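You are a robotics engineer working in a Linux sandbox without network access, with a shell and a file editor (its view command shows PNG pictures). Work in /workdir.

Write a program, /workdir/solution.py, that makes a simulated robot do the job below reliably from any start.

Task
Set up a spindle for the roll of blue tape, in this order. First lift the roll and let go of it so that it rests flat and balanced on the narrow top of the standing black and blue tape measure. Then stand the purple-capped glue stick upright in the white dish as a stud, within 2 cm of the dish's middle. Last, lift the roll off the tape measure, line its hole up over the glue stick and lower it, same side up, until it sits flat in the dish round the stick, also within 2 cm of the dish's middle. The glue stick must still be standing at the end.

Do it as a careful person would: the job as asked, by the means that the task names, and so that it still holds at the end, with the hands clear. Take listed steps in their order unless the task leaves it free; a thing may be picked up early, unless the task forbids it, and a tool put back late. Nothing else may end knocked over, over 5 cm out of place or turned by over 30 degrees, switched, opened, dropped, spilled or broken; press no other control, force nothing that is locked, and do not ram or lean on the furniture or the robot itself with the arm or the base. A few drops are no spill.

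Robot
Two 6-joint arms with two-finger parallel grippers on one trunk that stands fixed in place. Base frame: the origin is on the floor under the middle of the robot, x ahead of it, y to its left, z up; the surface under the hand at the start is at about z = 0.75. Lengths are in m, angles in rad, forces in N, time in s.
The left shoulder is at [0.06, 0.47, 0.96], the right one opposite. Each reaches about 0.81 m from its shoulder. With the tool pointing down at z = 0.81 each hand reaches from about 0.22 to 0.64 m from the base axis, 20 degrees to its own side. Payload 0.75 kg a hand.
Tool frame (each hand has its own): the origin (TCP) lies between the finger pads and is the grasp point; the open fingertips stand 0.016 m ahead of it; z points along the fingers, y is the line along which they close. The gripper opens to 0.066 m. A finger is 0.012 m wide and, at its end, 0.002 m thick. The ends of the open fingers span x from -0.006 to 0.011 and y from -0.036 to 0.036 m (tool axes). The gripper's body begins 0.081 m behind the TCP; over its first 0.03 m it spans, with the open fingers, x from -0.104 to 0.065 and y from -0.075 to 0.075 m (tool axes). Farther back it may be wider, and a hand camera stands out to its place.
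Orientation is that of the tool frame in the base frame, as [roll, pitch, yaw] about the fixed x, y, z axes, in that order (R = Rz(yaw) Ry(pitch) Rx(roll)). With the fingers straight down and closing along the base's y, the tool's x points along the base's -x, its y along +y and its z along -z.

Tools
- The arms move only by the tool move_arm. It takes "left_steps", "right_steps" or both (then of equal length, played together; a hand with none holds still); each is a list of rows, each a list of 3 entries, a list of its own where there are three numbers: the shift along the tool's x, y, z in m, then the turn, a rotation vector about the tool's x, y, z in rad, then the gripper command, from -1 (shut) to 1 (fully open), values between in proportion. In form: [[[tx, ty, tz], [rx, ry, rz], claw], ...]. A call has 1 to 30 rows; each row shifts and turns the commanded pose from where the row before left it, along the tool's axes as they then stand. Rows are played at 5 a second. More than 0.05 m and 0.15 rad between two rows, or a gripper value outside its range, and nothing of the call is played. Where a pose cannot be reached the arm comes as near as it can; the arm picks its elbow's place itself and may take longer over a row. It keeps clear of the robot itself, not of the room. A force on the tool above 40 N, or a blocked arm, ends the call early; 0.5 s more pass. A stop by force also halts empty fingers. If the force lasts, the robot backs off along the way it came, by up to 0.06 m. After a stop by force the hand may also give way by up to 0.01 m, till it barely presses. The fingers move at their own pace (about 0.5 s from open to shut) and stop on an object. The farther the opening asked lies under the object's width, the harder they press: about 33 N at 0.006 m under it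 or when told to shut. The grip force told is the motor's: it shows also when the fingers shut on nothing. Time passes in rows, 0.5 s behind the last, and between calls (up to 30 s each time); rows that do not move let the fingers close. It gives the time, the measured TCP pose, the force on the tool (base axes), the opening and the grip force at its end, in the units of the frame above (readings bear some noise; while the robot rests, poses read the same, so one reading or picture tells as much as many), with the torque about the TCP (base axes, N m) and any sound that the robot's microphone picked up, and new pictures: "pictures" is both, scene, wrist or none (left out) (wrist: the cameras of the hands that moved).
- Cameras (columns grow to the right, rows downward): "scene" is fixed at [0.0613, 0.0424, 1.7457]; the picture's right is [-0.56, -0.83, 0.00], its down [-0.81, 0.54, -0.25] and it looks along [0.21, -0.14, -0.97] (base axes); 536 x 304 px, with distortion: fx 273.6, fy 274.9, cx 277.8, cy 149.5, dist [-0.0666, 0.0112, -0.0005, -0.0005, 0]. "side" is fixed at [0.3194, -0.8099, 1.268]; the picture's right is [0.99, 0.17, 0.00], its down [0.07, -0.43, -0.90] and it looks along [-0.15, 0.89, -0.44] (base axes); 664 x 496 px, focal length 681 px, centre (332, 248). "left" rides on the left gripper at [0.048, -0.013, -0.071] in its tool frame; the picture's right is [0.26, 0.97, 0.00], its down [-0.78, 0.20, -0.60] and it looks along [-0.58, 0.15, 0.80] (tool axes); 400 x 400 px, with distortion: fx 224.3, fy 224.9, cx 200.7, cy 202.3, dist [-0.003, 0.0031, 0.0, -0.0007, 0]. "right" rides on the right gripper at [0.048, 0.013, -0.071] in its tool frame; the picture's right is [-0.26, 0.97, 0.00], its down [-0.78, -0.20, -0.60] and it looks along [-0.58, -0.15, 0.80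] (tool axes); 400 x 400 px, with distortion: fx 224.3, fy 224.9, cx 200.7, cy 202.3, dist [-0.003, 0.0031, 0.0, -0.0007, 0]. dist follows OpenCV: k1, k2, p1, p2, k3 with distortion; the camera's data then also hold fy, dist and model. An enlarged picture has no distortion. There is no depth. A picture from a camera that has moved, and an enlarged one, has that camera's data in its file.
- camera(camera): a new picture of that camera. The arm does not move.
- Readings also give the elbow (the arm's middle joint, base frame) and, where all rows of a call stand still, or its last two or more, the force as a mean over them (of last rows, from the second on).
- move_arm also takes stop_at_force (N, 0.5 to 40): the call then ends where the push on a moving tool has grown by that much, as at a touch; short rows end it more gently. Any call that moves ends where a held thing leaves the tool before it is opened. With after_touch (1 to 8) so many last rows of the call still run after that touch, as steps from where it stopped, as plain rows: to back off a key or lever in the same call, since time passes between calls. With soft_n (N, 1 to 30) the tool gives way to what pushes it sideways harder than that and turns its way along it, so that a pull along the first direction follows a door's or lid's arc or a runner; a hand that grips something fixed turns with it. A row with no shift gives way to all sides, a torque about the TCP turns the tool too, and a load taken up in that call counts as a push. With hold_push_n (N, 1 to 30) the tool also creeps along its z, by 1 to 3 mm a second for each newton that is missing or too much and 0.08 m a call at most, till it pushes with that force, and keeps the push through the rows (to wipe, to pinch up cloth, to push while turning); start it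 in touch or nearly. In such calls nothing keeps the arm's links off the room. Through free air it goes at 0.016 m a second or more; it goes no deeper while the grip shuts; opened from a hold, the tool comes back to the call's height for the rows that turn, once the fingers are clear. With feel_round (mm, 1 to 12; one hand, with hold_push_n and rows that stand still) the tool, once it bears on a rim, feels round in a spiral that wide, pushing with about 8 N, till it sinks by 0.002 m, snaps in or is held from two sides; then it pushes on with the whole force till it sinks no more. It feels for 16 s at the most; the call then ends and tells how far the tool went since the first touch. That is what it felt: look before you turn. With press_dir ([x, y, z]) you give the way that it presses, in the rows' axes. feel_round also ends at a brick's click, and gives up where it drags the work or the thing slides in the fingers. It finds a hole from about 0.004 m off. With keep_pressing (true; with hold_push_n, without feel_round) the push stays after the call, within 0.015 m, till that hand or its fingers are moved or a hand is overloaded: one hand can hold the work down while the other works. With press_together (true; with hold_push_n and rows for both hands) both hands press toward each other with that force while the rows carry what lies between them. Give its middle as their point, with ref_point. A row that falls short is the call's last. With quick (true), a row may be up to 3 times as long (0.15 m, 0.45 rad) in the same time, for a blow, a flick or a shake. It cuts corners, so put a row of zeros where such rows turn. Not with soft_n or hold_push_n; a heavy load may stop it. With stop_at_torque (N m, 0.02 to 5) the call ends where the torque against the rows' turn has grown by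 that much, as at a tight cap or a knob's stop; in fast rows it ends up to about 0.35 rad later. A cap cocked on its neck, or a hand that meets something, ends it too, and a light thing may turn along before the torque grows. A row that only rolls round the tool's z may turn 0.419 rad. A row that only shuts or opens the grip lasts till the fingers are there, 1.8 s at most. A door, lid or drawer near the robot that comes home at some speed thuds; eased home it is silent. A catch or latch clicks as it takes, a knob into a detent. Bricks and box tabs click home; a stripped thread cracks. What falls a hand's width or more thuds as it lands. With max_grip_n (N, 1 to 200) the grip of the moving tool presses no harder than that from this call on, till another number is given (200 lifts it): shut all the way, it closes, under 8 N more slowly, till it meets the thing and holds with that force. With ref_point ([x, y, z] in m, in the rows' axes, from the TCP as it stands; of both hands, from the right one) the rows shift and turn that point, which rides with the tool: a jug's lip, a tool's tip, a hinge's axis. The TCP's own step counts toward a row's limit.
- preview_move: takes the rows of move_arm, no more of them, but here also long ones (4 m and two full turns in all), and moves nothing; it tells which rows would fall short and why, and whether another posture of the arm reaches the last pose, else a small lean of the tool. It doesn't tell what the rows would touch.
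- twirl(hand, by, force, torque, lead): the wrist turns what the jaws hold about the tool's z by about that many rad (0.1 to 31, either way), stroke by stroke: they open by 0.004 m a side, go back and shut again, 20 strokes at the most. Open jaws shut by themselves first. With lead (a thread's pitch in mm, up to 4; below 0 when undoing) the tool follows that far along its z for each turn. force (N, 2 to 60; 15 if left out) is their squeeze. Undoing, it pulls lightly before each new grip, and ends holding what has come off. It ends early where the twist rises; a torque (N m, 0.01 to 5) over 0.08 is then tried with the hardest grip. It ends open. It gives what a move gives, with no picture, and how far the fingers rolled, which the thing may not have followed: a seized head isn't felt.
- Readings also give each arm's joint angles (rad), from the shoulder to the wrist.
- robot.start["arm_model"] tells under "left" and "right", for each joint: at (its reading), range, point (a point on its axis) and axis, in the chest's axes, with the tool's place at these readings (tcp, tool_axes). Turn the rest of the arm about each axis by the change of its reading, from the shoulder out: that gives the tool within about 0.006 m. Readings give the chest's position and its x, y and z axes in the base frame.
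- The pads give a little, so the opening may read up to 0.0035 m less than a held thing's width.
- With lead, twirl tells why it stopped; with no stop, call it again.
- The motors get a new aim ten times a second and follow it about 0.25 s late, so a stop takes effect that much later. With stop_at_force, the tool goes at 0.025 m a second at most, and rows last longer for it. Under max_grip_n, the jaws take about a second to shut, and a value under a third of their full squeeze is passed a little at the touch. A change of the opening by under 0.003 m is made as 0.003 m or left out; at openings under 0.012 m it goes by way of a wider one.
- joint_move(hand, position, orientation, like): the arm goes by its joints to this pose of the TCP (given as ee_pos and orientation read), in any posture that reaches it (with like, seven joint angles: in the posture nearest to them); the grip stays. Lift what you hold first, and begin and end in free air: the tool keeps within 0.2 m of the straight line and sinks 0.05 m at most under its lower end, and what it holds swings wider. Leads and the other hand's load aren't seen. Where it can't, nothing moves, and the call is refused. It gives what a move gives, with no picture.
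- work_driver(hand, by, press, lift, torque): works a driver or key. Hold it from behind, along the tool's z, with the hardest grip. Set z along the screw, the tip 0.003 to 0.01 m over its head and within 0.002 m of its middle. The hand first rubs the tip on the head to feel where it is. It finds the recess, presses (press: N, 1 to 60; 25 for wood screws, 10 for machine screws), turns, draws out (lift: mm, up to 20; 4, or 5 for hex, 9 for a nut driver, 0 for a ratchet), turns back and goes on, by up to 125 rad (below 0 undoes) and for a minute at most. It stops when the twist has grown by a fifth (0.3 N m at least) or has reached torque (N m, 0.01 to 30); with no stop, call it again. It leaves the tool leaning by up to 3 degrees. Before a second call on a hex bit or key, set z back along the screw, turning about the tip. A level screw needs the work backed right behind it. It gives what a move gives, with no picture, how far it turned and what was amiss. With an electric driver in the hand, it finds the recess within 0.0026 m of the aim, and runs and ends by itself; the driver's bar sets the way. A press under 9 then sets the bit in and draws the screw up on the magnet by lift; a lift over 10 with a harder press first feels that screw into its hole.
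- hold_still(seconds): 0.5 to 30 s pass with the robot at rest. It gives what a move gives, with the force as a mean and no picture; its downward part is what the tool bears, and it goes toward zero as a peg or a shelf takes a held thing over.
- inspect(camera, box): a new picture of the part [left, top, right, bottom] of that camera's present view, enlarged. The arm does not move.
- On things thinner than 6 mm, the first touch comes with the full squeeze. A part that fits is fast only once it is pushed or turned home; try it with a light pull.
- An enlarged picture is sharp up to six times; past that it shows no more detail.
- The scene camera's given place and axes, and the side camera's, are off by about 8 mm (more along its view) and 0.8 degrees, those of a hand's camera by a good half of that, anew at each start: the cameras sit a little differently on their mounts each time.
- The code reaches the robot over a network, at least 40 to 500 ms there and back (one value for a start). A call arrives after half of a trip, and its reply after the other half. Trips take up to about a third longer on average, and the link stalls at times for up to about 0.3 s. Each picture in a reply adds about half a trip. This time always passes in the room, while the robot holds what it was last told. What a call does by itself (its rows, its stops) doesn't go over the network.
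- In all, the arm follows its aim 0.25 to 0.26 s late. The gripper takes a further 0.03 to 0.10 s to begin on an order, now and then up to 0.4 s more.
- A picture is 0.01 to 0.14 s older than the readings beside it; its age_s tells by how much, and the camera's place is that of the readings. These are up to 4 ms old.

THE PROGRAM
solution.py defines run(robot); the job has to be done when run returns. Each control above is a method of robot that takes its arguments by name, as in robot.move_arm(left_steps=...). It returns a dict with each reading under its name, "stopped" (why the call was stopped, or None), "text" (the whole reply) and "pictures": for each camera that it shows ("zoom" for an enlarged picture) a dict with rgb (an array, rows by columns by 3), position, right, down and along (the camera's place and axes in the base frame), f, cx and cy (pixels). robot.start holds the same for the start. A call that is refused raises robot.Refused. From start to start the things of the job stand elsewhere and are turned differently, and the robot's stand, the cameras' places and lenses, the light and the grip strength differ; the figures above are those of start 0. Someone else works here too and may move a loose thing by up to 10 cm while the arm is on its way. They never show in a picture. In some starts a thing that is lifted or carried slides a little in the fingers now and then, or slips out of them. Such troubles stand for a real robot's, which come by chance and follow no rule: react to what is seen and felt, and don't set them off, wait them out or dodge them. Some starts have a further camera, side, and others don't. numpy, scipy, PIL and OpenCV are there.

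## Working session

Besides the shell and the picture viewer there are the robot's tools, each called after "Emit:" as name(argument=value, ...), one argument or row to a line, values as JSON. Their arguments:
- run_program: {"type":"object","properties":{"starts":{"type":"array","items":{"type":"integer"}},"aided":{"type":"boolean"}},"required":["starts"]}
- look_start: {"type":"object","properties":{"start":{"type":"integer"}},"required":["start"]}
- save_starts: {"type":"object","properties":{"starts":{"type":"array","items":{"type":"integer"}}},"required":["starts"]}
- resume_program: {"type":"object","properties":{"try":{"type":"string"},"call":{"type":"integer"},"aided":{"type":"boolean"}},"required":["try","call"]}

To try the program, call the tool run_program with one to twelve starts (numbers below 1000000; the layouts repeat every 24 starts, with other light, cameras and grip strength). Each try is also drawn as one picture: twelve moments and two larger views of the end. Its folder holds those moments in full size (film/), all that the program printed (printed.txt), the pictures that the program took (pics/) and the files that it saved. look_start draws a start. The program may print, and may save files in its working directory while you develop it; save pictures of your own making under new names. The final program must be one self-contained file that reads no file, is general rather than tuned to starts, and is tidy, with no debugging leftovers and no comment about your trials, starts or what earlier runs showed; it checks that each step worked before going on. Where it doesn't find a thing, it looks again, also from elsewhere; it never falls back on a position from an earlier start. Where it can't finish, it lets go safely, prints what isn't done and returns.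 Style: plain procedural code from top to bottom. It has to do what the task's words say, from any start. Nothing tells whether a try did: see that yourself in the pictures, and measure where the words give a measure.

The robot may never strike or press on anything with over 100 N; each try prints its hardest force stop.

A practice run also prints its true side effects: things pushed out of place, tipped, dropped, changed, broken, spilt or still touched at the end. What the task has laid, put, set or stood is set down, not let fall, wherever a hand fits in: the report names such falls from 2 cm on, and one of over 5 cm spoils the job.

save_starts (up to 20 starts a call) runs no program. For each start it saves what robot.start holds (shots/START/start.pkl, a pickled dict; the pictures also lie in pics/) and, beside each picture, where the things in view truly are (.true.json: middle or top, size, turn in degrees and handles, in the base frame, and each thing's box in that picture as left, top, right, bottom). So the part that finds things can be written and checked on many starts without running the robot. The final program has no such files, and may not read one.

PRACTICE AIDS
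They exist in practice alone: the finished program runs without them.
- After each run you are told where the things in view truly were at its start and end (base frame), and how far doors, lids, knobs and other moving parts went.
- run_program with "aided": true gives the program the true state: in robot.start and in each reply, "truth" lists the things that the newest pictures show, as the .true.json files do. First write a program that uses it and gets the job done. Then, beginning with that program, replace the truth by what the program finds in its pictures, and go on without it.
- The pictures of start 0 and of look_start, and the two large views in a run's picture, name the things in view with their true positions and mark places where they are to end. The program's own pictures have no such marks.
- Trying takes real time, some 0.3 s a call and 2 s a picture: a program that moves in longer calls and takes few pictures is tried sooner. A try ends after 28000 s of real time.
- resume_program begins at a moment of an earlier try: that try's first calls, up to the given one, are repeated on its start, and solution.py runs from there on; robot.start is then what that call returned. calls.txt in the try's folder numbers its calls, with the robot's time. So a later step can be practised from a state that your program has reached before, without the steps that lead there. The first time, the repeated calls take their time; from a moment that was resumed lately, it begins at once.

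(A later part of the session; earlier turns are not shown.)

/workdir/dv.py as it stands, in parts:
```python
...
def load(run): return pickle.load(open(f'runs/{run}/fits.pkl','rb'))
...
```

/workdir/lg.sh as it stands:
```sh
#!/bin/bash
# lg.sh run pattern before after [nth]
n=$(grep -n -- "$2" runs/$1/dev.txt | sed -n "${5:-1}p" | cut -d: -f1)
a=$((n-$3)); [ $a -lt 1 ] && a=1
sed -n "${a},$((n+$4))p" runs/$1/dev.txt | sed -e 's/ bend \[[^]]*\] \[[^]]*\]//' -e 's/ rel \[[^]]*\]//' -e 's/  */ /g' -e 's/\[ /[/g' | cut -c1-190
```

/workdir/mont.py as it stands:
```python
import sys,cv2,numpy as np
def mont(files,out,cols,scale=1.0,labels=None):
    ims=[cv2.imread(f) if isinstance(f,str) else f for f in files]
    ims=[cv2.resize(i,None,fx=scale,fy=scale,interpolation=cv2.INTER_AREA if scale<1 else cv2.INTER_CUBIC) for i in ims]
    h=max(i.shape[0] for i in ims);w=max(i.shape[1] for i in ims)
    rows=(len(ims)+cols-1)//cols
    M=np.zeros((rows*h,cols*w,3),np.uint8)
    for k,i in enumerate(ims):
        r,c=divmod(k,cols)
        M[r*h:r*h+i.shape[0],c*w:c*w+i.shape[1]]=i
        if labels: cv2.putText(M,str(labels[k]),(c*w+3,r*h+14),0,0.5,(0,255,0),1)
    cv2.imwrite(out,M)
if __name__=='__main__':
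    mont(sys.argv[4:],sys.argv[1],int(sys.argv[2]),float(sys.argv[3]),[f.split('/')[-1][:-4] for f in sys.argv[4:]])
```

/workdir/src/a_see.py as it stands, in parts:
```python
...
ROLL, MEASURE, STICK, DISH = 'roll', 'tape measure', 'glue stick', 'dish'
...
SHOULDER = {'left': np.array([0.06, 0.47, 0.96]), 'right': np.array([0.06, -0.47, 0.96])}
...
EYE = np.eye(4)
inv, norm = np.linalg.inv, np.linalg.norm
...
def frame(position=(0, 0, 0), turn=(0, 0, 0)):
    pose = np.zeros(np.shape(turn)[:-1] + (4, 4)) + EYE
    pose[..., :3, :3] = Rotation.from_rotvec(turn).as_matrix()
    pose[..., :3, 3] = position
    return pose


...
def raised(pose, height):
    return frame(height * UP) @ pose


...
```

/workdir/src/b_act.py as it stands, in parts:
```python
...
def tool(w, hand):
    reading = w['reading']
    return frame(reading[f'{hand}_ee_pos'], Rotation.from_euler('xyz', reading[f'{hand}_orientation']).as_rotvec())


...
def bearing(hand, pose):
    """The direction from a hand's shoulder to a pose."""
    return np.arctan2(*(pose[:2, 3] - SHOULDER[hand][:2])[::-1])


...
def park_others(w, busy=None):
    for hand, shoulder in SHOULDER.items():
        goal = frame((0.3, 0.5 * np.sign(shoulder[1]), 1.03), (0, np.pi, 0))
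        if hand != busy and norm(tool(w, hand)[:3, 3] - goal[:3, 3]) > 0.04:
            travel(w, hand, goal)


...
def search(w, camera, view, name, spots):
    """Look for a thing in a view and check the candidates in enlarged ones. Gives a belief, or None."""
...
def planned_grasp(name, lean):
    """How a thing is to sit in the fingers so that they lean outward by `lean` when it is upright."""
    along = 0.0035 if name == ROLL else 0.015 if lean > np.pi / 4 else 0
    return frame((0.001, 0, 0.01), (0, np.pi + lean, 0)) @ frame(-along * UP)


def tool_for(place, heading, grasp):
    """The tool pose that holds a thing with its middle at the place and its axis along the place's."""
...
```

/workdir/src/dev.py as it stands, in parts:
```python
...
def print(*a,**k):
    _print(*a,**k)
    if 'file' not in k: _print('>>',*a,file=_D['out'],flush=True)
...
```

Emit:
run_program(
  starts=[4,5,1,2],
  aided=true,
)

```text
start 4: the program ran to its end; ended at 335 s after 284 calls; force stops 0; side effects: none; picture: runs/011_start4/film.png
truly, at the start (base frame, m): insulating tape middle [0.301, -0.076, 0.759], turned -176.0 degrees; tape measure middle [0.284, 0.107, 0.783], turned 169.0 degrees; glue stick middle [0.426, -0.405, 0.798], turned 132.0 degrees; trinket dish middle [0.304, -0.401, 0.762], turned -80.0 degrees; scale hook middle [0.531, -0.083, 0.757], turned to -0.1 degrees (shut -100.0, open 100.0); battery lid middle [0.6, -0.084, 0.778], turned to -0.0 degrees (shut 0.0, open 120.0); spool of fishing line middle [0.365, -0.588, 0.76], turned -90.0 degrees; treble hook middle [0.608, 0.096, 0.757], turned 175.0 degrees; scale power button middle [0.649, -0.067, 0.78], slid to -0.0 (shut 0.0, open 0.002); scale zero button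 middle [0.648, -0.085, 0.78], slid to -0.0 (shut 0.0, open 0.002); scale unit button middle [0.648, -0.102, 0.78], slid to -0.0 (shut 0.0, open 0.002); treble hook middle [0.6, 0.146, 0.757], turned 170.0 degrees; fish scale middle [0.655, -0.085, 0.764], turned -91.0 degrees; shad lure middle [0.634, 0.131, 0.757], turned -99.0 degrees
truly, at the end (base frame, m): insulating tape middle [0.302, -0.404, 0.767], turned 179.0 degrees; tape measure middle [0.284, 0.106, 0.783], turned 169.0 degrees; glue stick middle [0.302, -0.401, 0.806], turned 144.0 degrees; trinket dish middle [0.302, -0.401, 0.762], turned -79.0 degrees; spool of fishing line middle [0.365, -0.588, 0.76], turned -90.0 degrees; charging cord middle [0.61, 0.465, 0.755]
truly, parts that move: scale hook turns from -100 (shut) to 100 (open) degrees: -0.1 at the start, -0.1 to -0.1 on the way, -0.1 at the end; battery lid turns from 0 (shut) to 120 (open) degrees: -0 at the start, -0 to -0 on the way, -0 at the end; scale power button slides from 0 (shut) to 2 (open) mm: -0 at the start, -0 to -0 on the way, -0 at the end; scale zero button slides from 0 (shut) to 2 (open) mm: -0 at the start, -0 to -0 on the way, -0 at the end; scale unit button slides from 0 (shut) to 2 (open) mm: -0 at the start, -0 to -0 on the way, -0 at the end; scale ring turns from -100 (shut) to 100 (open) degrees: 15.1 at the start, 15.1 to 15.1 on the way, 15.1 at the end; load stem slides from -1 (shut) to 6 (open) mm: -0 at the start, -0 to -0 on the way, -0 at the end; battery lid catch turns from 0 (shut) to 30 (open) degrees: -0 at the start, -0 to -0 on the way, -0 at the end
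roll by left cost 0.85 lean 20
Trying again: the roll is not where it was.
roll by left cost 0.77 lean 20
touch at -0.8
roll put on tape measure: off [ 1.3  0.5 -0.8] mm, tilt 0.5
glue stick by right cost 0.00 lean 0
touch at 0.0
glue stick put on dish: off [-0.4  0.7  0.2] mm, tilt 0.3
roll by right cost 2.11 lean 25
touch at 3.0
roll put on glue stick: off [-0.7 -4.6  0.7] mm, tilt 0.3
done 3
calls 284 fits 118 cpu 12

start 5: the program ran to its end; ended at 381 s after 332 calls; force stops 0; side effects: none; picture: runs/011_start5/film.png
truly, at the start (base frame, m): insulating tape middle [0.269, 0.173, 0.759], turned 25.0 degrees; tape measure middle [0.438, 0.336, 0.783], turned -135.0 degrees; glue stick middle [0.253, -0.149, 0.798], turned -53.0 degrees; trinket dish middle [0.458, 0.089, 0.762], turned 63.0 degrees; scale hook middle [0.531, 0.017, 0.757], turned to -0.1 degrees (shut -100.0, open 100.0); battery lid catch middle [0.586, 0.001, 0.778], turned to -0.0 degrees (shut 0.0, open 30.0); battery lid middle [0.6, 0.015, 0.778], turned to -0.0 degrees (shut 0.0, open 120.0); spool of fishing line middle [0.365, -0.322, 0.76], turned -90.0 degrees; scale unit button middle [0.648, -0.003, 0.78], slid to -0.0 (shut 0.0, open 0.002); scale zero button middle [0.648, 0.015, 0.78], slid to -0.0 (shut 0.0, open 0.002); scale power button middle [0.649, 0.032, 0.78], slid to -0.0 (shut 0.0, open 0.002); treble hook middle [0.6, 0.246, 0.757], turned 170.0 degrees; fish scale middle [0.655, 0.015, 0.764], turned -91.0 degrees; treble hook middle [0.608, 0.196, 0.757], turned 175.0 degrees; shad lure middle [0.634, 0.231, 0.757], turned -99.0 degrees; charging cord middle [0.61, 0.565, 0.755]
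truly, at the end (base frame, m): insulating tape middle [0.462, 0.084, 0.767], turned 33.0 degrees; tape measure middle [0.436, 0.337, 0.783], turned -135.0 degrees; glue stick middle [0.465, 0.081, 0.806], turned -20.0 degrees; trinket dish middle [0.46, 0.087, 0.762], turned 62.0 degrees; spool of fishing line middle [0.365, -0.322, 0.76], turned -90.0 degrees; charging cord middle [0.61, 0.565, 0.755]
truly, parts that move: scale hook turns from -100 (shut) to 100 (open) degrees: -0.1 at the start, -0.1 to -0.1 on the way, -0.1 at the end; battery lid catch turns from 0 (shut) to 30 (open) degrees: -0 at the start, -0 to -0 on the way, -0 at the end; battery lid turns from 0 (shut) to 120 (open) degrees: -0 at the start, -0 to -0 on the way, -0 at the end; scale unit button slides from 0 (shut) to 2 (open) mm: -0 at the start, -0 to -0 on the way, -0 at the end; scale zero button slides from 0 (shut) to 2 (open) mm: -0 at the start, -0 to -0 on the way, -0 at the end; scale power button slides from 0 (shut) to 2 (open) mm: -0 at the start, -0 to -0 on the way, -0 at the end; scale ring turns from -100 (shut) to 100 (open) degrees: 15.1 at the start, 15.1 to 15.1 on the way, 15.1 at the end; load stem slides from -1 (shut) to 6 (open) mm: -0 at the start, -0 to -0 on the way, -0 at the end
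roll by left cost 0.00 lean 0
touch at -2.9
roll put on tape measure: off [-0.6  0.2 -2.9] mm, tilt 2.6
glue stick by right cost 0.00 lean 0
touch at 0.5
glue stick put on None: off [ 1.1 -0.4  0.7] mm, tilt 0.3
glue stick by left cost 0.35 lean 10
touch at 1.6
glue stick put on dish: off [ 4.6 -5.8  1.9] mm, tilt 0.9
roll by left cost 0.48 lean 10
touch at 1.3
roll put on glue stick: off [-3.   3.8 -0.6] mm, tilt 0.4
done 3
calls 332 fits 127 cpu 13

start 1: the program ran to its end; ended at 233 s after 173 calls; force stops 0; side effects: insulating tape is still touched; picture: runs/011_start1/film.png
truly, at the start (base frame, m): insulating tape middle [0.325, -0.122, 0.759], turned -164.0 degrees; tape measure middle [0.42, 0.124, 0.783], turned 1.0 degrees; glue stick middle [0.402, -0.278, 0.798], turned -79.0 degrees; trinket dish middle [0.461, -0.161, 0.762], turned -146.0 degrees; spool of fishing line middle [0.365, -0.478, 0.76], turned -90.0 degrees; scale hook middle [0.531, -0.033, 0.757], turned to -0.1 degrees (shut -100.0, open 100.0); battery lid catch middle [0.586, -0.049, 0.778], turned to -0.0 degrees (shut 0.0, open 30.0); battery lid middle [0.6, -0.035, 0.778], turned to -0.0 degrees (shut 0.0, open 120.0); scale power button middle [0.648, -0.018, 0.78], slid to -0.0 (shut 0.0, open 0.002); scale zero button middle [0.648, -0.035, 0.78], slid to -0.0 (shut 0.0, open 0.002); scale unit button middle [0.648, -0.053, 0.78], slid to -0.0 (shut 0.0, open 0.002); shad lure middle [0.634, 0.181, 0.757], turned -99.0 degrees; fish scale middle [0.655, -0.035, 0.764], turned -91.0 degrees; small link pack middle [0.667, 0.115, 0.754], turned -77.0 degrees; mouse pad middle [0.709, -0.195, 0.751], turned -91.0 degrees; pliers middle [0.742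, -0.552, 0.758], turned -82.0 degrees
truly, at the end (base frame, m): insulating tape middle [0.469, 0.221, 0.898], turned -124.0 degrees; tape measure middle [0.42, 0.124, 0.783], turned 1.0 degrees; glue stick middle [0.402, -0.278, 0.798], turned -79.0 degrees; trinket dish middle [0.461, -0.161, 0.762], turned -146.0 degrees; shad lure middle [0.634, 0.181, 0.757], turned -99.0 degrees; small link pack middle [0.667, 0.115, 0.754], turned -77.0 degrees; spool of fishing line middle [0.365, -0.478, 0.76], turned -90.0 degrees; link pack lid middle [0.703, 0.121, 0.76], turned to -0.0 degrees (shut 0.0, open 170.0); perch lure middle [0.721, 0.266, 0.757], turned -81.0 degrees; scale hook middle [0.531, -0.033, 0.757], turned to -0.1 degrees (shut -100.0, open 100.0); battery lid middle [0.6, -0.035, 0.778], turned to -0.0 degrees (shut 0.0, open 120.0); battery lid catch middle [0.586, -0.049, 0.778], turned to -0.0 degrees (shut 0.0, open 30.0); scale power button middle [0.648, -0.018, 0.78], slid to -0.0 (shut 0.0, open 0.002); scale zero button middle [0.648, -0.035, 0.78], slid to -0.0 (shut 0.0, open 0.002); fish scale middle [0.655, -0.035, 0.764], turned -91.0 degrees; scale unit button middle [0.648, -0.053, 0.78], slid to -0.0 (shut 0.0, open 0.002)
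truly, parts that move: scale hook turns from -100 (shut) to 100 (open) degrees: -0.1 at the start, -0.1 to -0.1 on the way, -0.1 at the end; battery lid catch turns from 0 (shut) to 30 (open) degrees: -0 at the start, -0 to -0 on the way, -0 at the end; battery lid turns from 0 (shut) to 120 (open) degrees: -0 at the start, -0 to -0 on the way, -0 at the end; scale power button slides from 0 (shut) to 2 (open) mm: -0 at the start, -0 to -0 on the way, -0 at the end; scale zero button slides from 0 (shut) to 2 (open) mm: -0 at the start, -0 to -0 on the way, -0 at the end; scale unit button slides from 0 (shut) to 2 (open) mm: -0 at the start, -0 to -0 on the way, -0 at the end; scale ring turns from -100 (shut) to 100 (open) degrees: 15.1 at the start, 15.1 to 15.1 on the way, 15.1 at the end; load stem slides from -1 (shut) to 6 (open) mm: -0 at the start, -0 to -0 on the way, -0 at the end
roll by left cost 2.01 lean 25
Trying again: the roll is not where it was.
roll by right cost 0.00 lean 0
touch at -2.0
roll put on None: off [ 1.   1.2 -2.1] mm, tilt 0.1
roll by left cost 0.17 lean 5
Trying again: the tape measure is not where it was.
Trying again: the tape measure is not where it was.
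done 0
calls 173 fits 77 cpu 9

start 2: the program ran to its end; ended at 463 s after 468 calls; force stops 0; side effects: none; picture: runs/011_start2/film.png
truly, at the start (base frame, m): insulating tape middle [0.427, 0.001, 0.759], turned 150.0 degrees; tape measure middle [0.41, 0.286, 0.783], turned 142.0 degrees; glue stick middle [0.321, -0.338, 0.798], turned -123.0 degrees; trinket dish middle [0.321, -0.175, 0.762], turned 123.0 degrees; spool of fishing line middle [0.365, -0.466, 0.76], turned -90.0 degrees; scale hook middle [0.531, 0.017, 0.757], turned to -0.1 degrees (shut -100.0, open 100.0); battery lid middle [0.6, 0.016, 0.778], turned to -0.0 degrees (shut 0.0, open 120.0); treble hook middle [0.608, 0.196, 0.757], turned 175.0 degrees; scale power button middle [0.649, 0.033, 0.78], slid to -0.0 (shut 0.0, open 0.002); scale zero button middle [0.648, 0.015, 0.78], slid to -0.0 (shut 0.0, open 0.002); treble hook middle [0.6, 0.246, 0.757], turned 170.0 degrees; scale unit button middle [0.648, -0.002, 0.78], slid to -0.0 (shut 0.0, open 0.002); fish scale middle [0.655, 0.015, 0.764], turned -91.0 degrees; shad lure middle [0.634, 0.231, 0.757], turned -99.0 degrees; small link pack middle [0.667, 0.166, 0.754], turned -77.0 degrees; mouse pad middle [0.709, -0.144, 0.751], turned -90.0 degrees
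truly, at the end (base frame, m): insulating tape middle [0.238, 0.016, 0.759], turned 126.0 degrees; tape measure middle [0.408, 0.287, 0.783], turned 143.0 degrees; glue stick middle [0.323, -0.173, 0.806], turned -101.0 degrees; trinket dish middle [0.321, -0.175, 0.762], turned 123.0 degrees; scale hook middle [0.531, 0.017, 0.757], turned to -0.1 degrees (shut -100.0, open 100.0); battery lid middle [0.6, 0.016, 0.778], turned to -0.0 degrees (shut 0.0, open 120.0); treble hook middle [0.608, 0.196, 0.757], turned 175.0 degrees; scale zero button middle [0.648, 0.015, 0.78], slid to -0.0 (shut 0.0, open 0.002); scale unit button middle [0.648, -0.002, 0.78], slid to -0.0 (shut 0.0, open 0.002); scale power button middle [0.649, 0.033, 0.78], slid to -0.0 (shut 0.0, open 0.002); charging cord middle [0.61, 0.565, 0.755]; fish scale middle [0.655, 0.015, 0.764], turned -91.0 degrees; treble hook middle [0.6, 0.246, 0.757], turned 170.0 degrees
truly, parts that move: scale hook turns from -100 (shut) to 100 (open) degrees: -0.1 at the start, -0.1 to -0.1 on the way, -0.1 at the end; battery lid turns from 0 (shut) to 120 (open) degrees: -0 at the start, -0 to -0 on the way, -0 at the end; scale power button slides from 0 (shut) to 2 (open) mm: -0 at the start, -0 to -0 on the way, -0 at the end; scale zero button slides from 0 (shut) to 2 (open) mm: -0 at the start, -0 to -0 on the way, -0 at the end; scale unit button slides from 0 (shut) to 2 (open) mm: -0 at the start, -0 to -0 on the way, -0 at the end; load stem slides from -1 (shut) to 6 (open) mm: -0 at the start, -0 to -0 on the way, -0 at the end; battery lid catch turns from 0 (shut) to 30 (open) degrees: -0 at the start, -0 to -0 on the way, -0 at the end; scale ring turns from -100 (shut) to 100 (open) degrees: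 15.1 at the start, 15.1 to 15.1 on the way, 15.1 at the end
roll by left cost 0.78 lean 20
touch at -0.6
roll put on tape measure: off [ 1.3  1.1 -1. ] mm, tilt 3.4
glue stick by right cost 0.00 lean 0
touch at 2.1
glue stick put on dish: off [1.2 0.8 2.4] mm, tilt 0.4
roll by left cost 0.00 lean 0
touch at -1.0
roll put on None: off [ 2.2 -2.7 -0.8] mm, tilt 0.5
roll by right cost 0.00 lean 0
Trying again: the fingers do not pass the roll.
roll by right cost 0.00 lean 0
Trying again: the fingers do not pass the roll.
roll by right cost 0.00 lean 0
Trying again: the fingers do not pass the roll.
done 2
calls 468 fits 137 cpu 15
```

```bash
cd /workdir && ./lg.sh 011_start2 "do not pass" 14 0; echo; ./lg.sh 011_start1 "tape measure is not where" 14 0; echo;  ./lg.sh 011_start1 "roll is not where" 9 0; echo;  ./lg.sh 011_start4 "roll is not where" 9 0; echo; ./lg.sh 011_start5 "touch at 1.6" 32 0
```

```text
c289 t289 lower short 11.9 r at [237.8 20.4 795.7] err [-2. 0. 25.7] rot [0.1 0.5 0.1] gap 66.0 F [-2.2 -0.4 2.9]
c290 t290 lower short 11.9 r at [237.8 20.4 795.6] err [-2. 0. 25.6] rot [0.1 0.5 0.1] gap 66.0 F [-3.5 -0.1 2.5]
c291 t291 lower short 12.0 r at [237.8 20.4 795.6] err [-2. 0. 25.6] rot [0.1 0.5 0.1] gap 66.0 F [-2.6 0.3 1.8]
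c292 t292 lower short 11.9 r at [237.8 20.4 795.5] err [-2. 0. 25.5] rot [0.1 0.5 0.1] gap 66.0 F [-2.2 0.2 1.4]
c293 t292 lower short 11.9 r at [237.8 20.1 795.4] err [-2.2 -0.1 25.4] rot [0.1 0.5 0.1] gap 66.0 F [-3.3 -0. 1.2]
c294 t293 lower short 12.0 r at [237.8 20.1 795.4] err [-2.2 -0.1 25.4] rot [0.1 0.5 0.1] gap 66.0 F [-2.8 0.6 1.5]
c295 t294 lower short 11.9 r at [237.8 20.1 795.3] err [-2.2 -0.1 25.3] rot [0.1 0.5 0.1] gap 66.0 F [-3.1 -0. 2.5]
c296 t295 lower short 11.9 r at [237.8 20.1 795.2] err [-2.2 -0.1 25.2] rot [0.1 0.5 0.1] gap 66.0 F [-2.5 -0.5 1. ]
c297 t296 lower short 12.0 r at [237.7 20.1 795.2] err [-2.3 0. 25.2] rot [0.1 0.5 0.1] gap 66.0 F [-0.9 -0.7 1.5]
c298 t297 lower short 11.9 r at [237.7 20. 795.1] err [-2.4 -0. 25.1] rot [0.1 0.5 0.1] gap 66.0 F [-0.6 -1.1 2. ]
c299 t298 lower short 11.9 r at [237.7 20. 795. ] err [-2.4 -0. 25. ] rot [0.1 0.6 0.1] gap 66.0 F [-1.1 0.4 1. ]
c300 t299 lower short 11.9 r at [237.7 20. 794.9] err [-2.4 -0. 24.9] rot [0.1 0.6 0.1] gap 66.0 F [-1. 0.2 2.5]
c301 t300 lower short 12.0 r at [237.7 19.9 794.9] err [-2.5 -0. 24.9] rot [0.1 0.6 0.1] gap 66.0 F [-0.9 0.1 1.3]
c302 t300 lower short 11.7 r at [237.7 20.1 794.6] err [-2.3 0. 24.6] rot [0.1 0.6 0.1] gap 66.0 F [-2.4 -0.1 1.3]
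>> Trying again: the fingers do not pass the roll.

c148 t197 rise l at [253.1 -25.1 821.8] err [-1.4 0.1 -0.5] rot [-0. 0.2 0.2] gap 58.7 F [-1.5 0.4 -9.3]
c149 t199 rise l at [253.7 -26.8 841.3] err [0.4 0.1 -0.5] rot [-0. 0.2 0.1] gap 58.7 F [-1.2 0.3 -8.5]
c150 t200 rise l at [253.3 -26.4 861.6] err [-0.2 -0.2 0.3] rot [0. -0.2 0.1] gap 58.7 F [1.7 0.2 -9. ]
c151 t202 rise l at [253.2 -26.2 882.5] err [-0.4 -0.2 0.9] rot [0. -0.1 0.1] gap 58.7 F [-1. 0.6 -8.3]
c152 t203 rise l at [253.6 -26.7 898.4] err [0.2 0. -1.3] rot [-0.1 0.3 -0.1] gap 58.7 F [0.1 0.5 -9.2]
 fit51 c153 check_grasp roll q=0.92 pose [0.4 -0.2 12.5] tilt 175.1 d [0. -0.1 0. ] T[153] [257. -24. 881.] tilt 0 yaw -150.0
c154 t207 travel l at [464.8 208.4 914.8] err [-0.1 -5.4 9.4] rot [-1.6 -1.1 -0.2] gap 58.7 F [-10.3 -0.7 -5.1]
 fit52 c155 check_grasp roll q=0.96 pose [0.4 -0.2 12.5] tilt 175.1 d [0. -0. -0.] T[155] [465. 210. 899.] tilt 2 yaw -124.0
 fit53 c157 search tape measure q=0.76 pose [429.7 114.1 783. ] tilt 0.0 d [0.3 0.7 0.2] T[157] [420. 124. 783.] tilt 1 yaw 1.0
 fit54 c157 search tape measure q=0.21 pose [410.7 118.8 783. ] tilt 0.0 d [-2.5 0.4 2.2] T[157] [420. 124. 783.] tilt 1 yaw 1.0
 fit55 c157 search tape measure q=0.16 pose [427.8 125.9 783. ] tilt 0.0 d [0.1 -3.4 5.4] T[157] [420. 124. 783.] tilt 1 yaw 1.0
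c158 t212 travel l at [392.6 45.8 914.3] err [0.8 4.6 8.8] rot [0. -1. 0.1] gap 58.7 F [-21.2 -0.3 -2.9]
 fit56 c159 check_grasp roll q=0.95 pose [0.5 -0.2 12.5] tilt 175.1 d [0. 0. -0.] T[159] [395. 47. 898.] tilt 3 yaw -124.0
 fit57 c160 follow tape measure q=0.31 pose [424.2 116.9 783. ] tilt 0.1 d [20.1 -7.9 0.2] T[160] [420. 124. 783.] tilt 1 yaw 1.0
>> Trying again: the tape measure is not where it was.

>> roll by left cost 2.01 lean 25
c16 t27 travel l at [332.5 -108.7 895.7] err [-3.1 3.5 -1.8] rot [1. 0.5 0.6] gap 65.9 F [-27.1 0.2 -2.4]
 fit13 c18 search roll q=0.99 pose [321.4 -130. 759.5] tilt 0.1 d [0.6 -0.5 -9.5] T[18] [325. -122. 759.] tilt 0 yaw -164.0
 fit14 c18 search roll q=0.21 pose [297.5 -103.9 826. ] tilt 0.2 d [3.6 2.2 4.9] T[18] [325. -122. 759.] tilt 0 yaw -164.0
c19 t30 sink l at [321.4 -125.3 881. ] err [3. -3. 5.3] rot [0.4 -0.4 -0.3] gap 65.9 F [4.4 -1.2 6.6]
c20 t32 sink l at [322.1 -122.4 860.9] err [0.6 -1.2 -0.1] rot [-0.2 -0.2 -0.4] gap 65.9 F [4.4 -0.2 5.5]
c21 t33 sink l at [322.6 -121.4 840. ] err [-0.1 -0.3 -0.9] rot [-0.1 0.2 0. ] gap 65.9 F [2.5 -0.8 5.3]
c22 t34 sink l at [323.2 -121.4 835. ] err [0.2 0.2 1. ] rot [-0.1 0.1 -0. ] gap 65.9 F [4.4 -0.5 5.2]
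 fit15 c23 follow roll q=0.15 pose [322.2 -130. 759.5] tilt 0.1 d [0.1 0.9 0.1] T[23] [269. -180. 759.] tilt 0 yaw -164.0
>> Trying again: the roll is not where it was.

 fit12 c18 search roll q=0.96 pose [304.5 -78. 759.5] tilt 0.0 d [-0.1 0.1 1.1] T[18] [301. -76. 759.] tilt 0 yaw -176.0
c19 t28 sink l at [302.2 -77.7 876.8] err [0.6 -0.3 1.4] rot [-0.3 0.5 -0.2] gap 65.9 F [-20.5 0.7 1.1]
c20 t29 sink l at [305.1 -80.2 862. ] err [4.1 1.4 5.2] rot [0.4 -0.7 -0.1] gap 65.9 F [3.3 0.2 6. ]
c21 t30 sink l at [301.1 -78.3 841.4] err [0.7 -1.5 -0.6] rot [0.2 -0.2 -0.1] gap 65.9 F [4. 0.7 6.1]
c22 t32 sink l at [299.4 -76.8 828.1] err [-1.3 -2.4 0.2] rot [-0.2 0.3 -0.2] gap 65.9 F [-1.7 -0.8 5.1]
 fit13 c23 follow roll q=0.95 pose [303.3 -78.3 759.5] tilt 0.0 d [-0.1 -2. -0.1] T[23] [301. -76. 759.] tilt 0 yaw -176.0
c24 t33 sink l at [302.6 -76.9 809.5] err [0.1 3.3 1.4] rot [-0.3 0. 0.3] gap 65.9 F [3. 0.3 5.6]
c25 t34 sink l at [299.6 -79. 804.8] err [0.8 -0.3 -1.2] rot [0.2 -0.3 -0.2] gap 65.9 F [4. -0.2 5.6]
 fit14 c26 follow roll q=0.14 pose [303.5 -78.4 759.5] tilt 0.0 d [0.2 -0.1 0.1] T[26] [345. -50. 759.] tilt 0 yaw -178.0
>> Trying again: the roll is not where it was.

c194 t226 rise l at [255.8 -19.7 892.2] err [0.1 -0.1 -1.2] rot [0.3 -0.2 -0.3] gap 23.4 F [-1.8 -0.5 -10. ]
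c195 t227 rise l at [255.4 -19.7 911.4] err [-0.1 -0.5 -0.8] rot [0.1 -0.3 -0.3] gap 23.4 F [-1.8 -0. -9.9]
c196 t229 rise l at [255.6 -20.9 932. ] err [1.1 -0.8 0.6] rot [-0.1 0.2 0.2] gap 23.4 F [-3. 1.1 -10.4]
 fit72 c197 check_grasp glue stick q=0.98 pose [-0.1 0.9 10.2] tilt 167.5 d [0.2 -0.1 0. ] T[197] [255. -23. 920.] tilt 0 yaw -43.0
c198 t233 travel l at [481.9 236.1 950.1] err [-2.6 -2.4 16.3] rot [-2.1 -1.6 -0. ] gap 23.4 F [-16.6 -2. -4.6]
 fit73 c199 check_grasp glue stick q=0.69 pose [0.2 0.9 10.2] tilt 166.4 d [0.3 -0. 0. ] T[199] [482. 235. 938.] tilt 5 yaw -20.0
 fit74 c201 search dish q=1.00 pose [460.9 84.6 762. ] tilt 0.0 d [-2.2 -1.5 3.3] T[201] [458. 89. 762.] tilt 0 yaw 63.0
 fit75 c201 search dish q=1.00 pose [461.3 77.2 762. ] tilt 0.0 d [15.7 17.8 -2.7] T[201] [458. 89. 762.] tilt 0 yaw 63.0
 fit76 c201 search dish q=1.00 pose [464. 88.6 762. ] tilt 0.0 d [-5.8 -18.5 5.3] T[201] [458. 89. 762.] tilt 0 yaw 63.0
c202 t237 travel l at [373.4 18.6 934.9] err [-2. 5.7 1. ] rot [0.2 -0.2 0.2] gap 23.4 F [-24. 0.6 -4. ]
 fit77 c203 check_grasp glue stick q=0.89 pose [0.3 0.8 10.2] tilt 166.5 d [0.1 -0. -0.1] T[203] [374. 16. 923.] tilt 3 yaw -19.0
 fit78 c204 follow dish q=0.80 pose [459.8 85.7 762. ] tilt 0.1 d [4. 3.8 2. ] T[204] [458. 89. 762.] tilt 0 yaw 63.0
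c205 t240 travel l at [457.9 86.8 929.9] err [2.8 -3. -3.8] rot [0.1 0.5 -0.2] gap 23.4 F [-24.1 -0.3 -4.4]
c206 t241 sink l at [459.9 89.7 914.1] err [2.3 0.5 4.2] rot [-0.1 -0.4 -0. ] gap 23.4 F [7.6 -0.3 5.6]
c207 t243 sink l at [458.4 91.5 895.5] err [-0. 0.7 1.4] rot [-0. -0.4 0.2] gap 23.4 F [-4.5 -1.4 3.5]
c208 t244 sink l at [459.4 90.1 877.1] err [1.7 0.4 1.6] rot [-0. -0.3 0.2] gap 23.4 F [4.8 0.6 6.2]
c209 t246 sink l at [457.5 90.7 857.5] err [-0.1 -0.5 0.4] rot [0. 0.3 0. ] gap 23.4 F [4.8 1.4 6. ]
c210 t246 sink l at [457.5 90.5 852.6] err [0. -0.6 1.7] rot [0. 0.3 -0.2] gap 23.4 F [5.2 0.8 5.9]
 fit79 c211 check_grasp glue stick q=0.69 pose [0.3 0.8 10.2] tilt 166.4 d [-0. -0. 0.] T[211] [457. 89. 841.] tilt 3 yaw -19.0
 fit80 c212 follow dish q=0.94 pose [459.9 85.5 762. ] tilt 0.2 d [-1.1 -1. -2.4] T[212] [458. 89. 762.] tilt 0 yaw 63.0
c213 t249 sink l at [456.9 89.7 836.1] err [-0.5 -1. -0.5] rot [-0.1 -0.3 -0.2] gap 23.4 F [5.9 -0.4 5.8]
 fit81 c214 check_grasp glue stick q=0.60 pose [0.3 0.8 9.7] tilt 167.0 d [0.1 0. -0.5] T[214] [457. 88. 824.] tilt 4 yaw -19.0
 fit82 c215 follow dish q=0.91 pose [459.9 85.7 762. ] tilt 0.2 d [-0.4 -0.3 -0.3] T[215] [458. 89. 762.] tilt 0 yaw 63.0
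c216 t251 line_up short -3.1 l at [455.8 90.6 831.5] err [-2.6 -0.7 14.9] rot [-0.3 -0.5 -0.2] gap 23.4 F [-5.9 -1.5 3.9]
c217 t252 line_up short -2.6 l at [456.1 90.9 827.4] err [-2.6 -0.3 10.8] rot [-0.3 -0. -0.2] gap 23.4 F [-21.2 -1. 1.7]
c218 t253 line_up short -0.8 l at [458.7 89.4 825.1] err [0.4 0.4 8.5] rot [-0.3 -0.1 -0.2] gap 23.4 F [-22.1 -1.3 1.3]
c219 t254 lower short 2.2 l at [459.4 88.9 823.8] err [1.2 0.5 7.2] rot [-0.3 -0.2 -0.2] gap 23.4 F [-8.6 -0.5 4.6]
c220 t255 lower short 2.2 l at [460.2 88.4 822.5] err [2.1 0.7 5.9] rot [-0.3 -0.5 -0.2] gap 23.4 F [-1.3 -0.4 5.2]
c221 t256 lower short 1.2 l at [460.8 88.1 820.2] err [2.8 0.9 3.6] rot [-0.2 -0.9 -0.1] gap 23.4 F [5. 0.2 6.7]
c222 t257 lower short 2.0 l at [461.1 87.7 818.7] err [3.3 0.8 2.1] rot [-0.2 -1. -0.1] gap 23.4 F [5. 1.1 9.4]
c223 t258 lower short 2.9 l at [462.4 86.5 818.1] err [5. 0.8 1.5] rot [-0.2 -1.7 -0.1] gap 23.4 F [17.6 0.4 11.2]
c224 t259 put short -3.9 l at [462.4 86.5 818.2] err [5. 0.8 1.6] rot [-0.2 -1.8 -0.1] gap 23.1 F [8.4 0. 6.6]
>> touch at 1.6
```

```bash
cd /workdir && python3 mont.py v/a.png 3 .9 runs/011_start1/d053.jpg runs/011_start1/d057.jpg runs/011_start5/d081.jpg && cat src/a_see.py src/b_act.py > solution.py && cat >> solution.py <<'EOF'


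def run(robot):
    w = dict(robot=robot, reading=robot.start, claw=dict.fromkeys(SHOULDER, 1), bend=dict.fromkeys(SHOULDER, EYE),
             pose={}, held=None, friction=[6.0])
    park_others(w)
    f = open('prev.txt', 'w')
    for hand in SHOULDER:
        now = tool(w, hand)
        s = np.sign(SHOULDER[hand][1])
        for lean in (0, 25):
            for y in (-0.05, 0.0, 0.05, 0.12, 0.2, 0.3, 0.4):
                for x in (0.18, 0.2, 0.22, 0.24, 0.26, 0.28, 0.3):
                    place = frame((x, s * y, 0.7595))
                    goal = tool_for(place, bearing(hand, place), planned_grasp(ROLL, np.radians(lean)))
                    rows, a = [], now
                    for g in (raised(goal, 0.12), goal):
                        d = inv(a) @ g
                        rows.append([d[:3, 3].tolist(), Rotation.from_matrix(d[:3, :3]).as_rotvec().tolist(), 1]); a = g
                    r = robot.preview_move(**{hand + '_steps': rows})
                    f.write(f"{hand} {lean} {x} {y} {({k: v for k, v in r.items() if k != 'pictures'})}\n")
EOF
```

```text
(no output)
```

Emit:
run_program(
  starts=[2],
  aided=true,
)

```text
start 2: the program ran to its end; ended at 39 s after 198 calls; force stops 0; side effects: none; picture: runs/012_start2/film.png
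truly, at the start (base frame, m): insulating tape middle [0.427, 0.001, 0.759], turned 150.0 degrees; tape measure middle [0.41, 0.286, 0.783], turned 142.0 degrees; glue stick middle [0.321, -0.338, 0.798], turned -123.0 degrees; trinket dish middle [0.321, -0.175, 0.762], turned 123.0 degrees; spool of fishing line middle [0.365, -0.466, 0.76], turned -90.0 degrees; scale hook middle [0.531, 0.017, 0.757], turned to -0.1 degrees (shut -100.0, open 100.0); battery lid middle [0.6, 0.016, 0.778], turned to -0.0 degrees (shut 0.0, open 120.0); treble hook middle [0.608, 0.196, 0.757], turned 175.0 degrees; scale power button middle [0.649, 0.033, 0.78], slid to -0.0 (shut 0.0, open 0.002); scale zero button middle [0.648, 0.015, 0.78], slid to -0.0 (shut 0.0, open 0.002); treble hook middle [0.6, 0.246, 0.757], turned 170.0 degrees; scale unit button middle [0.648, -0.002, 0.78], slid to -0.0 (shut 0.0, open 0.002); fish scale middle [0.655, 0.015, 0.764], turned -91.0 degrees; shad lure middle [0.634, 0.231, 0.757], turned -99.0 degrees; small link pack middle [0.667, 0.166, 0.754], turned -77.0 degrees; mouse pad middle [0.709, -0.144, 0.751], turned -90.0 degrees
truly, at the end (base frame, m): insulating tape middle [0.427, 0.001, 0.759], turned 150.0 degrees; tape measure middle [0.41, 0.286, 0.783], turned 142.0 degrees; glue stick middle [0.321, -0.338, 0.798], turned -123.0 degrees; trinket dish middle [0.321, -0.175, 0.762], turned 123.0 degrees; spool of fishing line middle [0.365, -0.466, 0.76], turned -90.0 degrees; charging cord middle [0.61, 0.565, 0.755]
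truly, parts that move: scale hook turns from -100 (shut) to 100 (open) degrees: -0.1 at the start, -0.1 to -0.1 on the way, -0.1 at the end; battery lid turns from 0 (shut) to 120 (open) degrees: -0 at the start, -0 to -0 on the way, -0 at the end; scale power button slides from 0 (shut) to 2 (open) mm: -0 at the start, -0 to -0 on the way, -0 at the end; scale zero button slides from 0 (shut) to 2 (open) mm: -0 at the start, -0 to -0 on the way, -0 at the end; scale unit button slides from 0 (shut) to 2 (open) mm: -0 at the start, -0 to -0 on the way, -0 at the end
```

```bash
cd /workdir && head -c 1500 runs/012_start2/prev.txt; echo; sed -n 12p runs/012_start2/prev.txt | cut -c1-600;  ./lg.sh 011_start2 "roll by right cost 0.00" 0 12
```

```text
left 0 0.18 -0.05 {'stopped': None, 'text': "left hand would fall short: row 2 (row 2: the arm would meet the robot's body; short by 0.077 m and 0.0 rad; no clear posture reaches the last pose from here)", 'left hand would fall short': "row 2 (row 2: the arm would meet the robot's body; short by 0.077 m and 0.0 rad; no clear posture reaches the last pose from here)", 'truth': [{'name': 'insulating tape', 'centre': [0.427, 0.001, 0.759], 'size': [0.062, 0.062, 0.019], 'yaw': 150.0, 'tilt': 0, 'foot_top_z': [0.75, 0.769]}, {'name': 'tape measure', 'centre': [0.41, 0.286, 0.783], 'size': [0.072, 0.032, 0.067], 'yaw': 142.0, 'tilt': 1, 'foot_top_z': [0.75, 0.817]}, {'name': 'glue stick', 'centre': [0.321, -0.338, 0.798], 'size': [0.025, 0.024, 0.097], 'yaw': -123.0, 'tilt': 0, 'foot_top_z': [0.75, 0.847]}, {'name': 'trinket dish', 'centre': [0.321, -0.175, 0.762], 'size': [0.11, 0.11, 0.024], 'yaw': 123.0, 'tilt': 0, 'foot_top_z': [0.75, 0.774]}, {'name': 'spool of fishing line', 'centre': [0.365, -0.466, 0.76], 'size': [0.08,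 0.08, 0.021], 'yaw': -90.0, 'tilt': 0, 'foot_top_z': [0.75, 0.771]}, {'name': 'laptop charger', 'centre': [0.275, 0.84, 0.8], 'size': [0.03, 0.058, 0.069], 'yaw': -90.0, 'tilt': 0, 'foot_top_z': [0.765, 0.834]}, {'name': 'charging cord', 'centre': [0.61, 0.565, 0.755], 'corners': [[1.036, 0.418, 0.759], [0.316, 0.84, 0.796], [0.316, 0.84, 0.796], [1.036, 0.418, 0.759]], 'top_z': 0.796}]}
left 0 0.2 -0.05 {'stopped': None, 'text': "left hand would fall short
left 0 0.26 0.0 {'stopped': None, 'text': 'every row is in reach', 'every row is in reach': '', 'truth': [{'name': 'insulating tape', 'centre': [0.427, 0.001, 0.759], 'size': [0.062, 0.062, 0.019], 'yaw': 150.0, 'tilt': 0, 'foot_top_z': [0.75, 0.769]}, {'name': 'tape measure', 'centre': [0.41, 0.286, 0.783], 'size': [0.072, 0.032, 0.067], 'yaw': 142.0, 'tilt': 1, 'foot_top_z': [0.75, 0.817]}, {'name': 'glue stick', 'centre': [0.321, -0.338, 0.798], 'size': [0.025, 0.024, 0.097], 'yaw': -123.0, 'tilt': 0, 'foot_top_z': [0.75, 0.847]}, {'name': 'trinket dish', 'centre': [0.321, -0.175, 0.762], '
>> roll by right cost 0.00 lean 0
c243 t249 travel r at [234.8 6.2 893.9] err [-2.6 -3.7 -4.1] rot [-0.9 0.3 -0.6] gap 66.0 F [-18.8 0. -1.8]
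 fit98 c245 search roll q=0.90 pose [241.1 24.7 759.5] tilt 0.0 d [-0.9 1.3 0.8] T[245] [238. 16. 759.] tilt 0 yaw 126.0
 fit99 c245 search roll q=0.22 pose [229.4 -0.5 826. ] tilt 0.2 d [0.9 0.4 1.6] T[245] [238. 16. 759.] tilt 0 yaw 126.0
 fit100 c245 search roll q=0.20 pose [227.1 18.8 826. ] tilt 0.2 d [-1.2 0.3 1.5] T[245] [238. 16. 759.] tilt 0 yaw 126.0
c246 t251 sink r at [239.3 21.4 874.2] err [-0.7 -0.1 0.3] rot [0.2 0.8 0.2] gap 66.0 F [-18.8 -1.9 0.8]
c247 t252 sink r at [241.1 26.7 858.5] err [4.8 -0. 4.3] rot [-0.1 -0.9 0.3] gap 66.0 F [3.2 -0.4 5.4]
c248 t253 sink r at [238.9 22.4 838.1] err [0.1 0.6 -0.4] rot [-0.1 0. -0.2] gap 66.0 F [0.7 -0.6 4.6]
c249 t254 sink r at [238.8 22.2 826.2] err [-0.2 0.6 0.1] rot [-0. -0.1 0.2] gap 66.0 F [3.3 -0.1 6.2]
 fit101 c250 follow roll q=0.92 pose [240.6 24.6 759.5] tilt 0.0 d [0.3 0.7 0. ] T[250] [238. 16. 759.] tilt 0 yaw 126.0
c251 t256 sink r at [238.7 22.7 806.2] err [0.6 -0.1 0. ] rot [0.1 0. 0.4] gap 66.0 F [4. 0.1 5.3]
 fit102 c252 follow roll q=0.94 pose [240.7 24.6 759.5] tilt 0.0 d [-0.1 0. 0.1] T[252] [238. 16. 759.] tilt 0 yaw 126.0
c253 t257 lower short 7.5 r at [238.9 22.6 801.7] err [0.5 -0.3 31.7] rot [0.1 0. 0.5] gap 66.0 F [3.8 0.6 5.3]
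```

View /workdir/v/a.png

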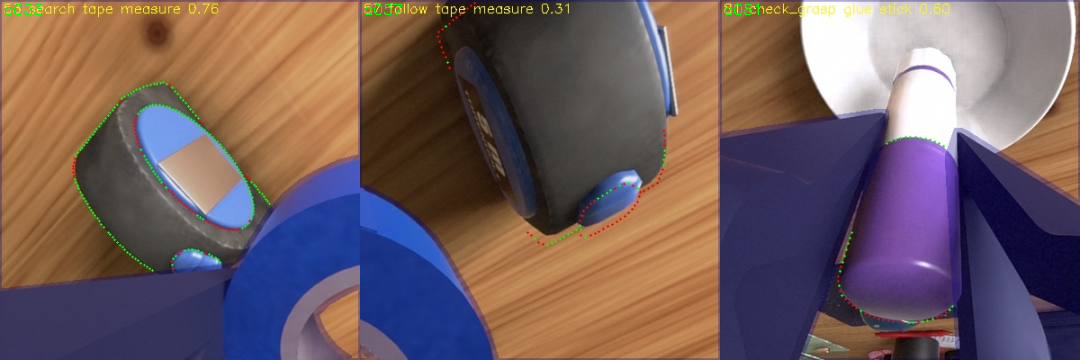

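```bash
cd /workdir && python3 - <<'EOF'
import re,collections
T=collections.OrderedDict();why=collections.Counter()
for l in open('runs/012_start2/prev.txt'):
    h,lean,x,y,rest=l.split(' ',4)
    t=re.search(r"'text': ['\"](.*?)['\"], '",rest)[1]
    m=re.findall(r'short by ([\d.]+) m',t);why[re.sub(r'[\d.]+','#',t)]+=1
    T.setdefault((h,lean,y),[]).append(('B' if 'body' in t else 'r')+m[-1][2:] if m else '   .')
for k,v in T.items(): print(str(k).ljust(28),*v)
print(why)
EOF
python3 - <<'EOF'
import json,glob,numpy as np
P={}
for s in range(24):
    for t in json.load(open(f'/workdir/shots/{s}/pics/000_scene.true.json'))['things']:
        if t['name'] in('insulating tape','tape measure','glue stick','trinket dish'): P.setdefault(s,{})[t['name'][:6]]=t['centre'][:2]
for s,v in P.items(): print(s,{k:v[k] for k in sorted(v)})
EOF
```

```text
('left', '0', '-0.05')       B077 B077 B057 B014    .    .    .
('left', '0', '0.0')         B077 B077 B056 B014    .    .    .
('left', '0', '0.05')        B079 B077 B056 B014    .    .    .
('left', '0', '0.12')        B079 B078 B055 B012    .    .    .
('left', '0', '0.2')         B079 B077 B053    .    .    .    .
('left', '0', '0.3')         B079 B077 B044    .    .    .    .
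('left', '0', '0.4')         B079 B069 B025    .    .    .    .
('left', '25', '-0.05')      B081 B08 B063 B038    .    .    .
('left', '25', '0.0')        B081 B08 B064 B037    .    .    .
('left', '25', '0.05')       B081 B081 B065 B038    .    .    .
('left', '25', '0.12')       B081 B081 B064 B04    .    .    .
('left', '25', '0.2')        B081 B081 B064 B04 r018 r014 r006
('left', '25', '0.3')        B082 B08 B06 r041 r039 r032 r033
('left', '25', '0.4')        B016 B122 B099 B084 B019    .    .
('right', '0', '-0.05')      B077 B077 B057 B013    .    .    .
('right', '0', '0.0')        B078 B077 B056 B014    .    .    .
('right', '0', '0.05')       B079 B077 B056 B014    .    .    .
('right', '0', '0.12')       B079 B078 B056 B014    .    .    .
('right', '0', '0.2')        B079 B079 B054 B009    .    .    .
('right', '0', '0.3')        B079 B078 B045    .    .    .    .
('right', '0', '0.4')        B079 B071 B025    .    .    .    .
('right', '25', '-0.05')     B081 B08 B063 B038    .    .    .
('right', '25', '0.0')       B081 B08 B065 B037    .    .    .
('right', '25', '0.05')      B081 B081 B065 B038    .    .    .
('right', '25', '0.12')      B081 B081 B065 B04    .    .    .
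('right', '25', '0.2')       B081 B081 B064 B04 r019 r015 r007
('right', '25', '0.3')       B082 B082 B06 r04 r039 r037 r034
('right', '25', '0.4')       B016 B004 B099 B085 B02    .    .
Counter({'every row is in reach': 75, "left hand would fall short: row # (row #: the arm would meet the robot's body; short by # m and # rad; no clear posture reaches the last pose from here)": 33, "right hand would fall short: row # (row #: the arm would meet the robot's body; short by # m and # rad; no clear posture reaches the last pose from here)": 32, "right hand would fall short: row # (row #: the arm would meet the robot's body; short by # m and # rad; no clear posture reaches the last pose from here; it does with the tool turned by [-#, #, #] rad about the base axes)": 14, "left hand would fall short: row # (row #: the arm would meet the robot's body; short by # m and # rad; no clear posture reaches the last pose from here; it does with the tool turned by [-#, #, #] rad about the base axes)": 11, "left hand would fall short: row # (row #: the arm would meet the robot's body; short by # m and # rad; no clear posture reaches the last pose from here; it does with the tool turned by [-#, #, -#] rad about the base axes)": 7, "left hand would fall short: row # (row #: the arm can't take that pose from this posture; short by # m and # rad; another posture of the arm reaches the last pose)": 4, "right hand would fall short: row # (row #: the arm would meet the robot's body; short by # m and # rad; no clear posture reaches the last pose from here; it does with the tool turned by [#, #, #] rad about the base axes)": 4, "right hand would fall short: row # (row #: the arm can't take that pose from this posture; short by # m and # rad; another posture of the arm reaches the last pose)": 4, "left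 hand would fall short: row # (row #: the arm can't take that pose from this posture; short by # m and # rad; no clear posture reaches the last pose from here; it does with the tool turned by [-#, #, -#] rad about the base axes)": 3, "right hand would fall short: row # (row #: the arm can't take that pose from this posture; short by # m and # rad; no clear posture reaches the last pose from here; it does with the tool turned by [-#, #, #] rad about the base axes)": 2, "right hand would fall short: row #, # (row #: the arm would meet the robot's body; short by # m and # rad; no clear posture reaches the last pose from here)": 2, "left hand would fall short: row # (row #: the arm would meet the robot's body; short by # m and # rad; no clear posture reaches the last pose from here; it does with the tool turned by [#, #, -#] rad about the base axes)": 1, "left hand would fall short: row #, # (row #: the arm would meet the robot's body; short by # m and # rad; no clear posture reaches the last pose from here)": 1, "right hand would fall short: row # (row #: the arm would meet the robot's body; short by # m and # rad; another posture of the arm reaches the last pose)": 1, "right hand would fall short: row # (row #: the arm would meet the robot's body; short by # m and # rad; no clear posture reaches the last pose from here; it does with the tool turned by [-#, #, -#] rad about the base axes)": 1, "right hand would fall short: row # (row #: the arm can't take that pose from this posture; short by # m and # rad; no clear posture reaches the last pose from here; it does with the tool turned by [-#, #, -#] rad about the base axes)": 1})
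0 {'glue s': [0.28, -0.277], 'insula': [0.335, 0.004], 'tape m': [0.316, 0.229], 'trinke': [0.346, -0.149]}
1 {'glue s': [0.402, -0.278], 'insula': [0.325, -0.122], 'tape m': [0.42, 0.124], 'trinke': [0.461, -0.161]}
2 {'glue s': [0.321, -0.338], 'insula': [0.427, 0.001], 'tape m': [0.41, 0.286], 'trinke': [0.321, -0.175]}
3 {'glue s': [0.428, -0.423], 'insula': [0.363, -0.04], 'tape m': [0.41, 0.144], 'trinke': [0.384, -0.168]}
4 {'glue s': [0.426, -0.405], 'insula': [0.301, -0.076], 'tape m': [0.284, 0.107], 'trinke': [0.304, -0.401]}
5 {'glue s': [0.253, -0.149], 'insula': [0.269, 0.173], 'tape m': [0.438, 0.336], 'trinke': [0.458, 0.089]}
6 {'glue s': [0.432, -0.271], 'insula': [0.322, 0.044], 'tape m': [0.393, 0.168], 'trinke': [0.45, 0.013]}
7 {'glue s': [0.342, -0.377], 'insula': [0.383, 0.086], 'tape m': [0.461, 0.07], 'trinke': [0.382, -0.187]}
8 {'glue s': [0.297, -0.181], 'insula': [0.399, 0.038], 'tape m': [0.42, 0.192], 'trinke': [0.45, -0.107]}
9 {'glue s': [0.444, -0.096], 'insula': [0.276, 0.187], 'tape m': [0.224, 0.345], 'trinke': [0.293, -0.012]}
10 {'glue s': [0.455, -0.507], 'insula': [0.27, -0.075], 'tape m': [0.302, 0.084], 'trinke': [0.306, -0.301]}
11 {'glue s': [0.453, -0.335], 'insula': [0.334, 0.011], 'tape m': [0.371, 0.112], 'trinke': [0.359, -0.229]}
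12 {'glue s': [0.4, -0.43], 'insula': [0.435, -0.182], 'tape m': [0.449, 0.126], 'trinke': [0.455, -0.299]}
13 {'glue s': [0.341, -0.33], 'insula': [0.488, 0.028], 'tape m': [0.376, 0.243], 'trinke': [0.502, -0.162]}
14 {'glue s': [0.425, -0.353], 'insula': [0.311, 0.009], 'tape m': [0.433, 0.076], 'trinke': [0.299, -0.238]}
15 {'glue s': [0.386, -0.432], 'insula': [0.302, -0.144], 'tape m': [0.311, -0.023], 'trinke': [0.426, -0.24]}
16 {'glue s': [0.462, -0.123], 'insula': [0.351, 0.13], 'tape m': [0.45, 0.144], 'trinke': [0.458, -0.039]}
17 {'glue s': [0.317, -0.047], 'insula': [0.392, 0.302], 'tape m': [0.251, 0.345], 'trinke': [0.373, 0.09]}
18 {'glue s': [0.45, -0.307], 'insula': [0.48, 0.064], 'tape m': [0.457, 0.22], 'trinke': [0.391, -0.13]}
19 {'glue s': [0.28, -0.206], 'insula': [0.408, -0.034], 'tape m': [0.301, 0.317], 'trinke': [0.416, -0.227]}
20 {'glue s': [0.307, -0.167], 'insula': [0.337, 0.263], 'tape m': [0.441, 0.218], 'trinke': [0.328, 0.094]}
21 {'glue s': [0.483, -0.317], 'insula': [0.492, -0.021], 'tape m': [0.36, 0.113], 'trinke': [0.371, -0.149]}
22 {'glue s': [0.391, -0.448], 'insula': [0.308, -0.036], 'tape m': [0.297, 0.061], 'trinke': [0.284, -0.357]}
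23 {'glue s': [0.304, -0.28], 'insula': [0.342, 0.193], 'tape m': [0.246, 0.283], 'trinke': [0.31, -0.072]}
```

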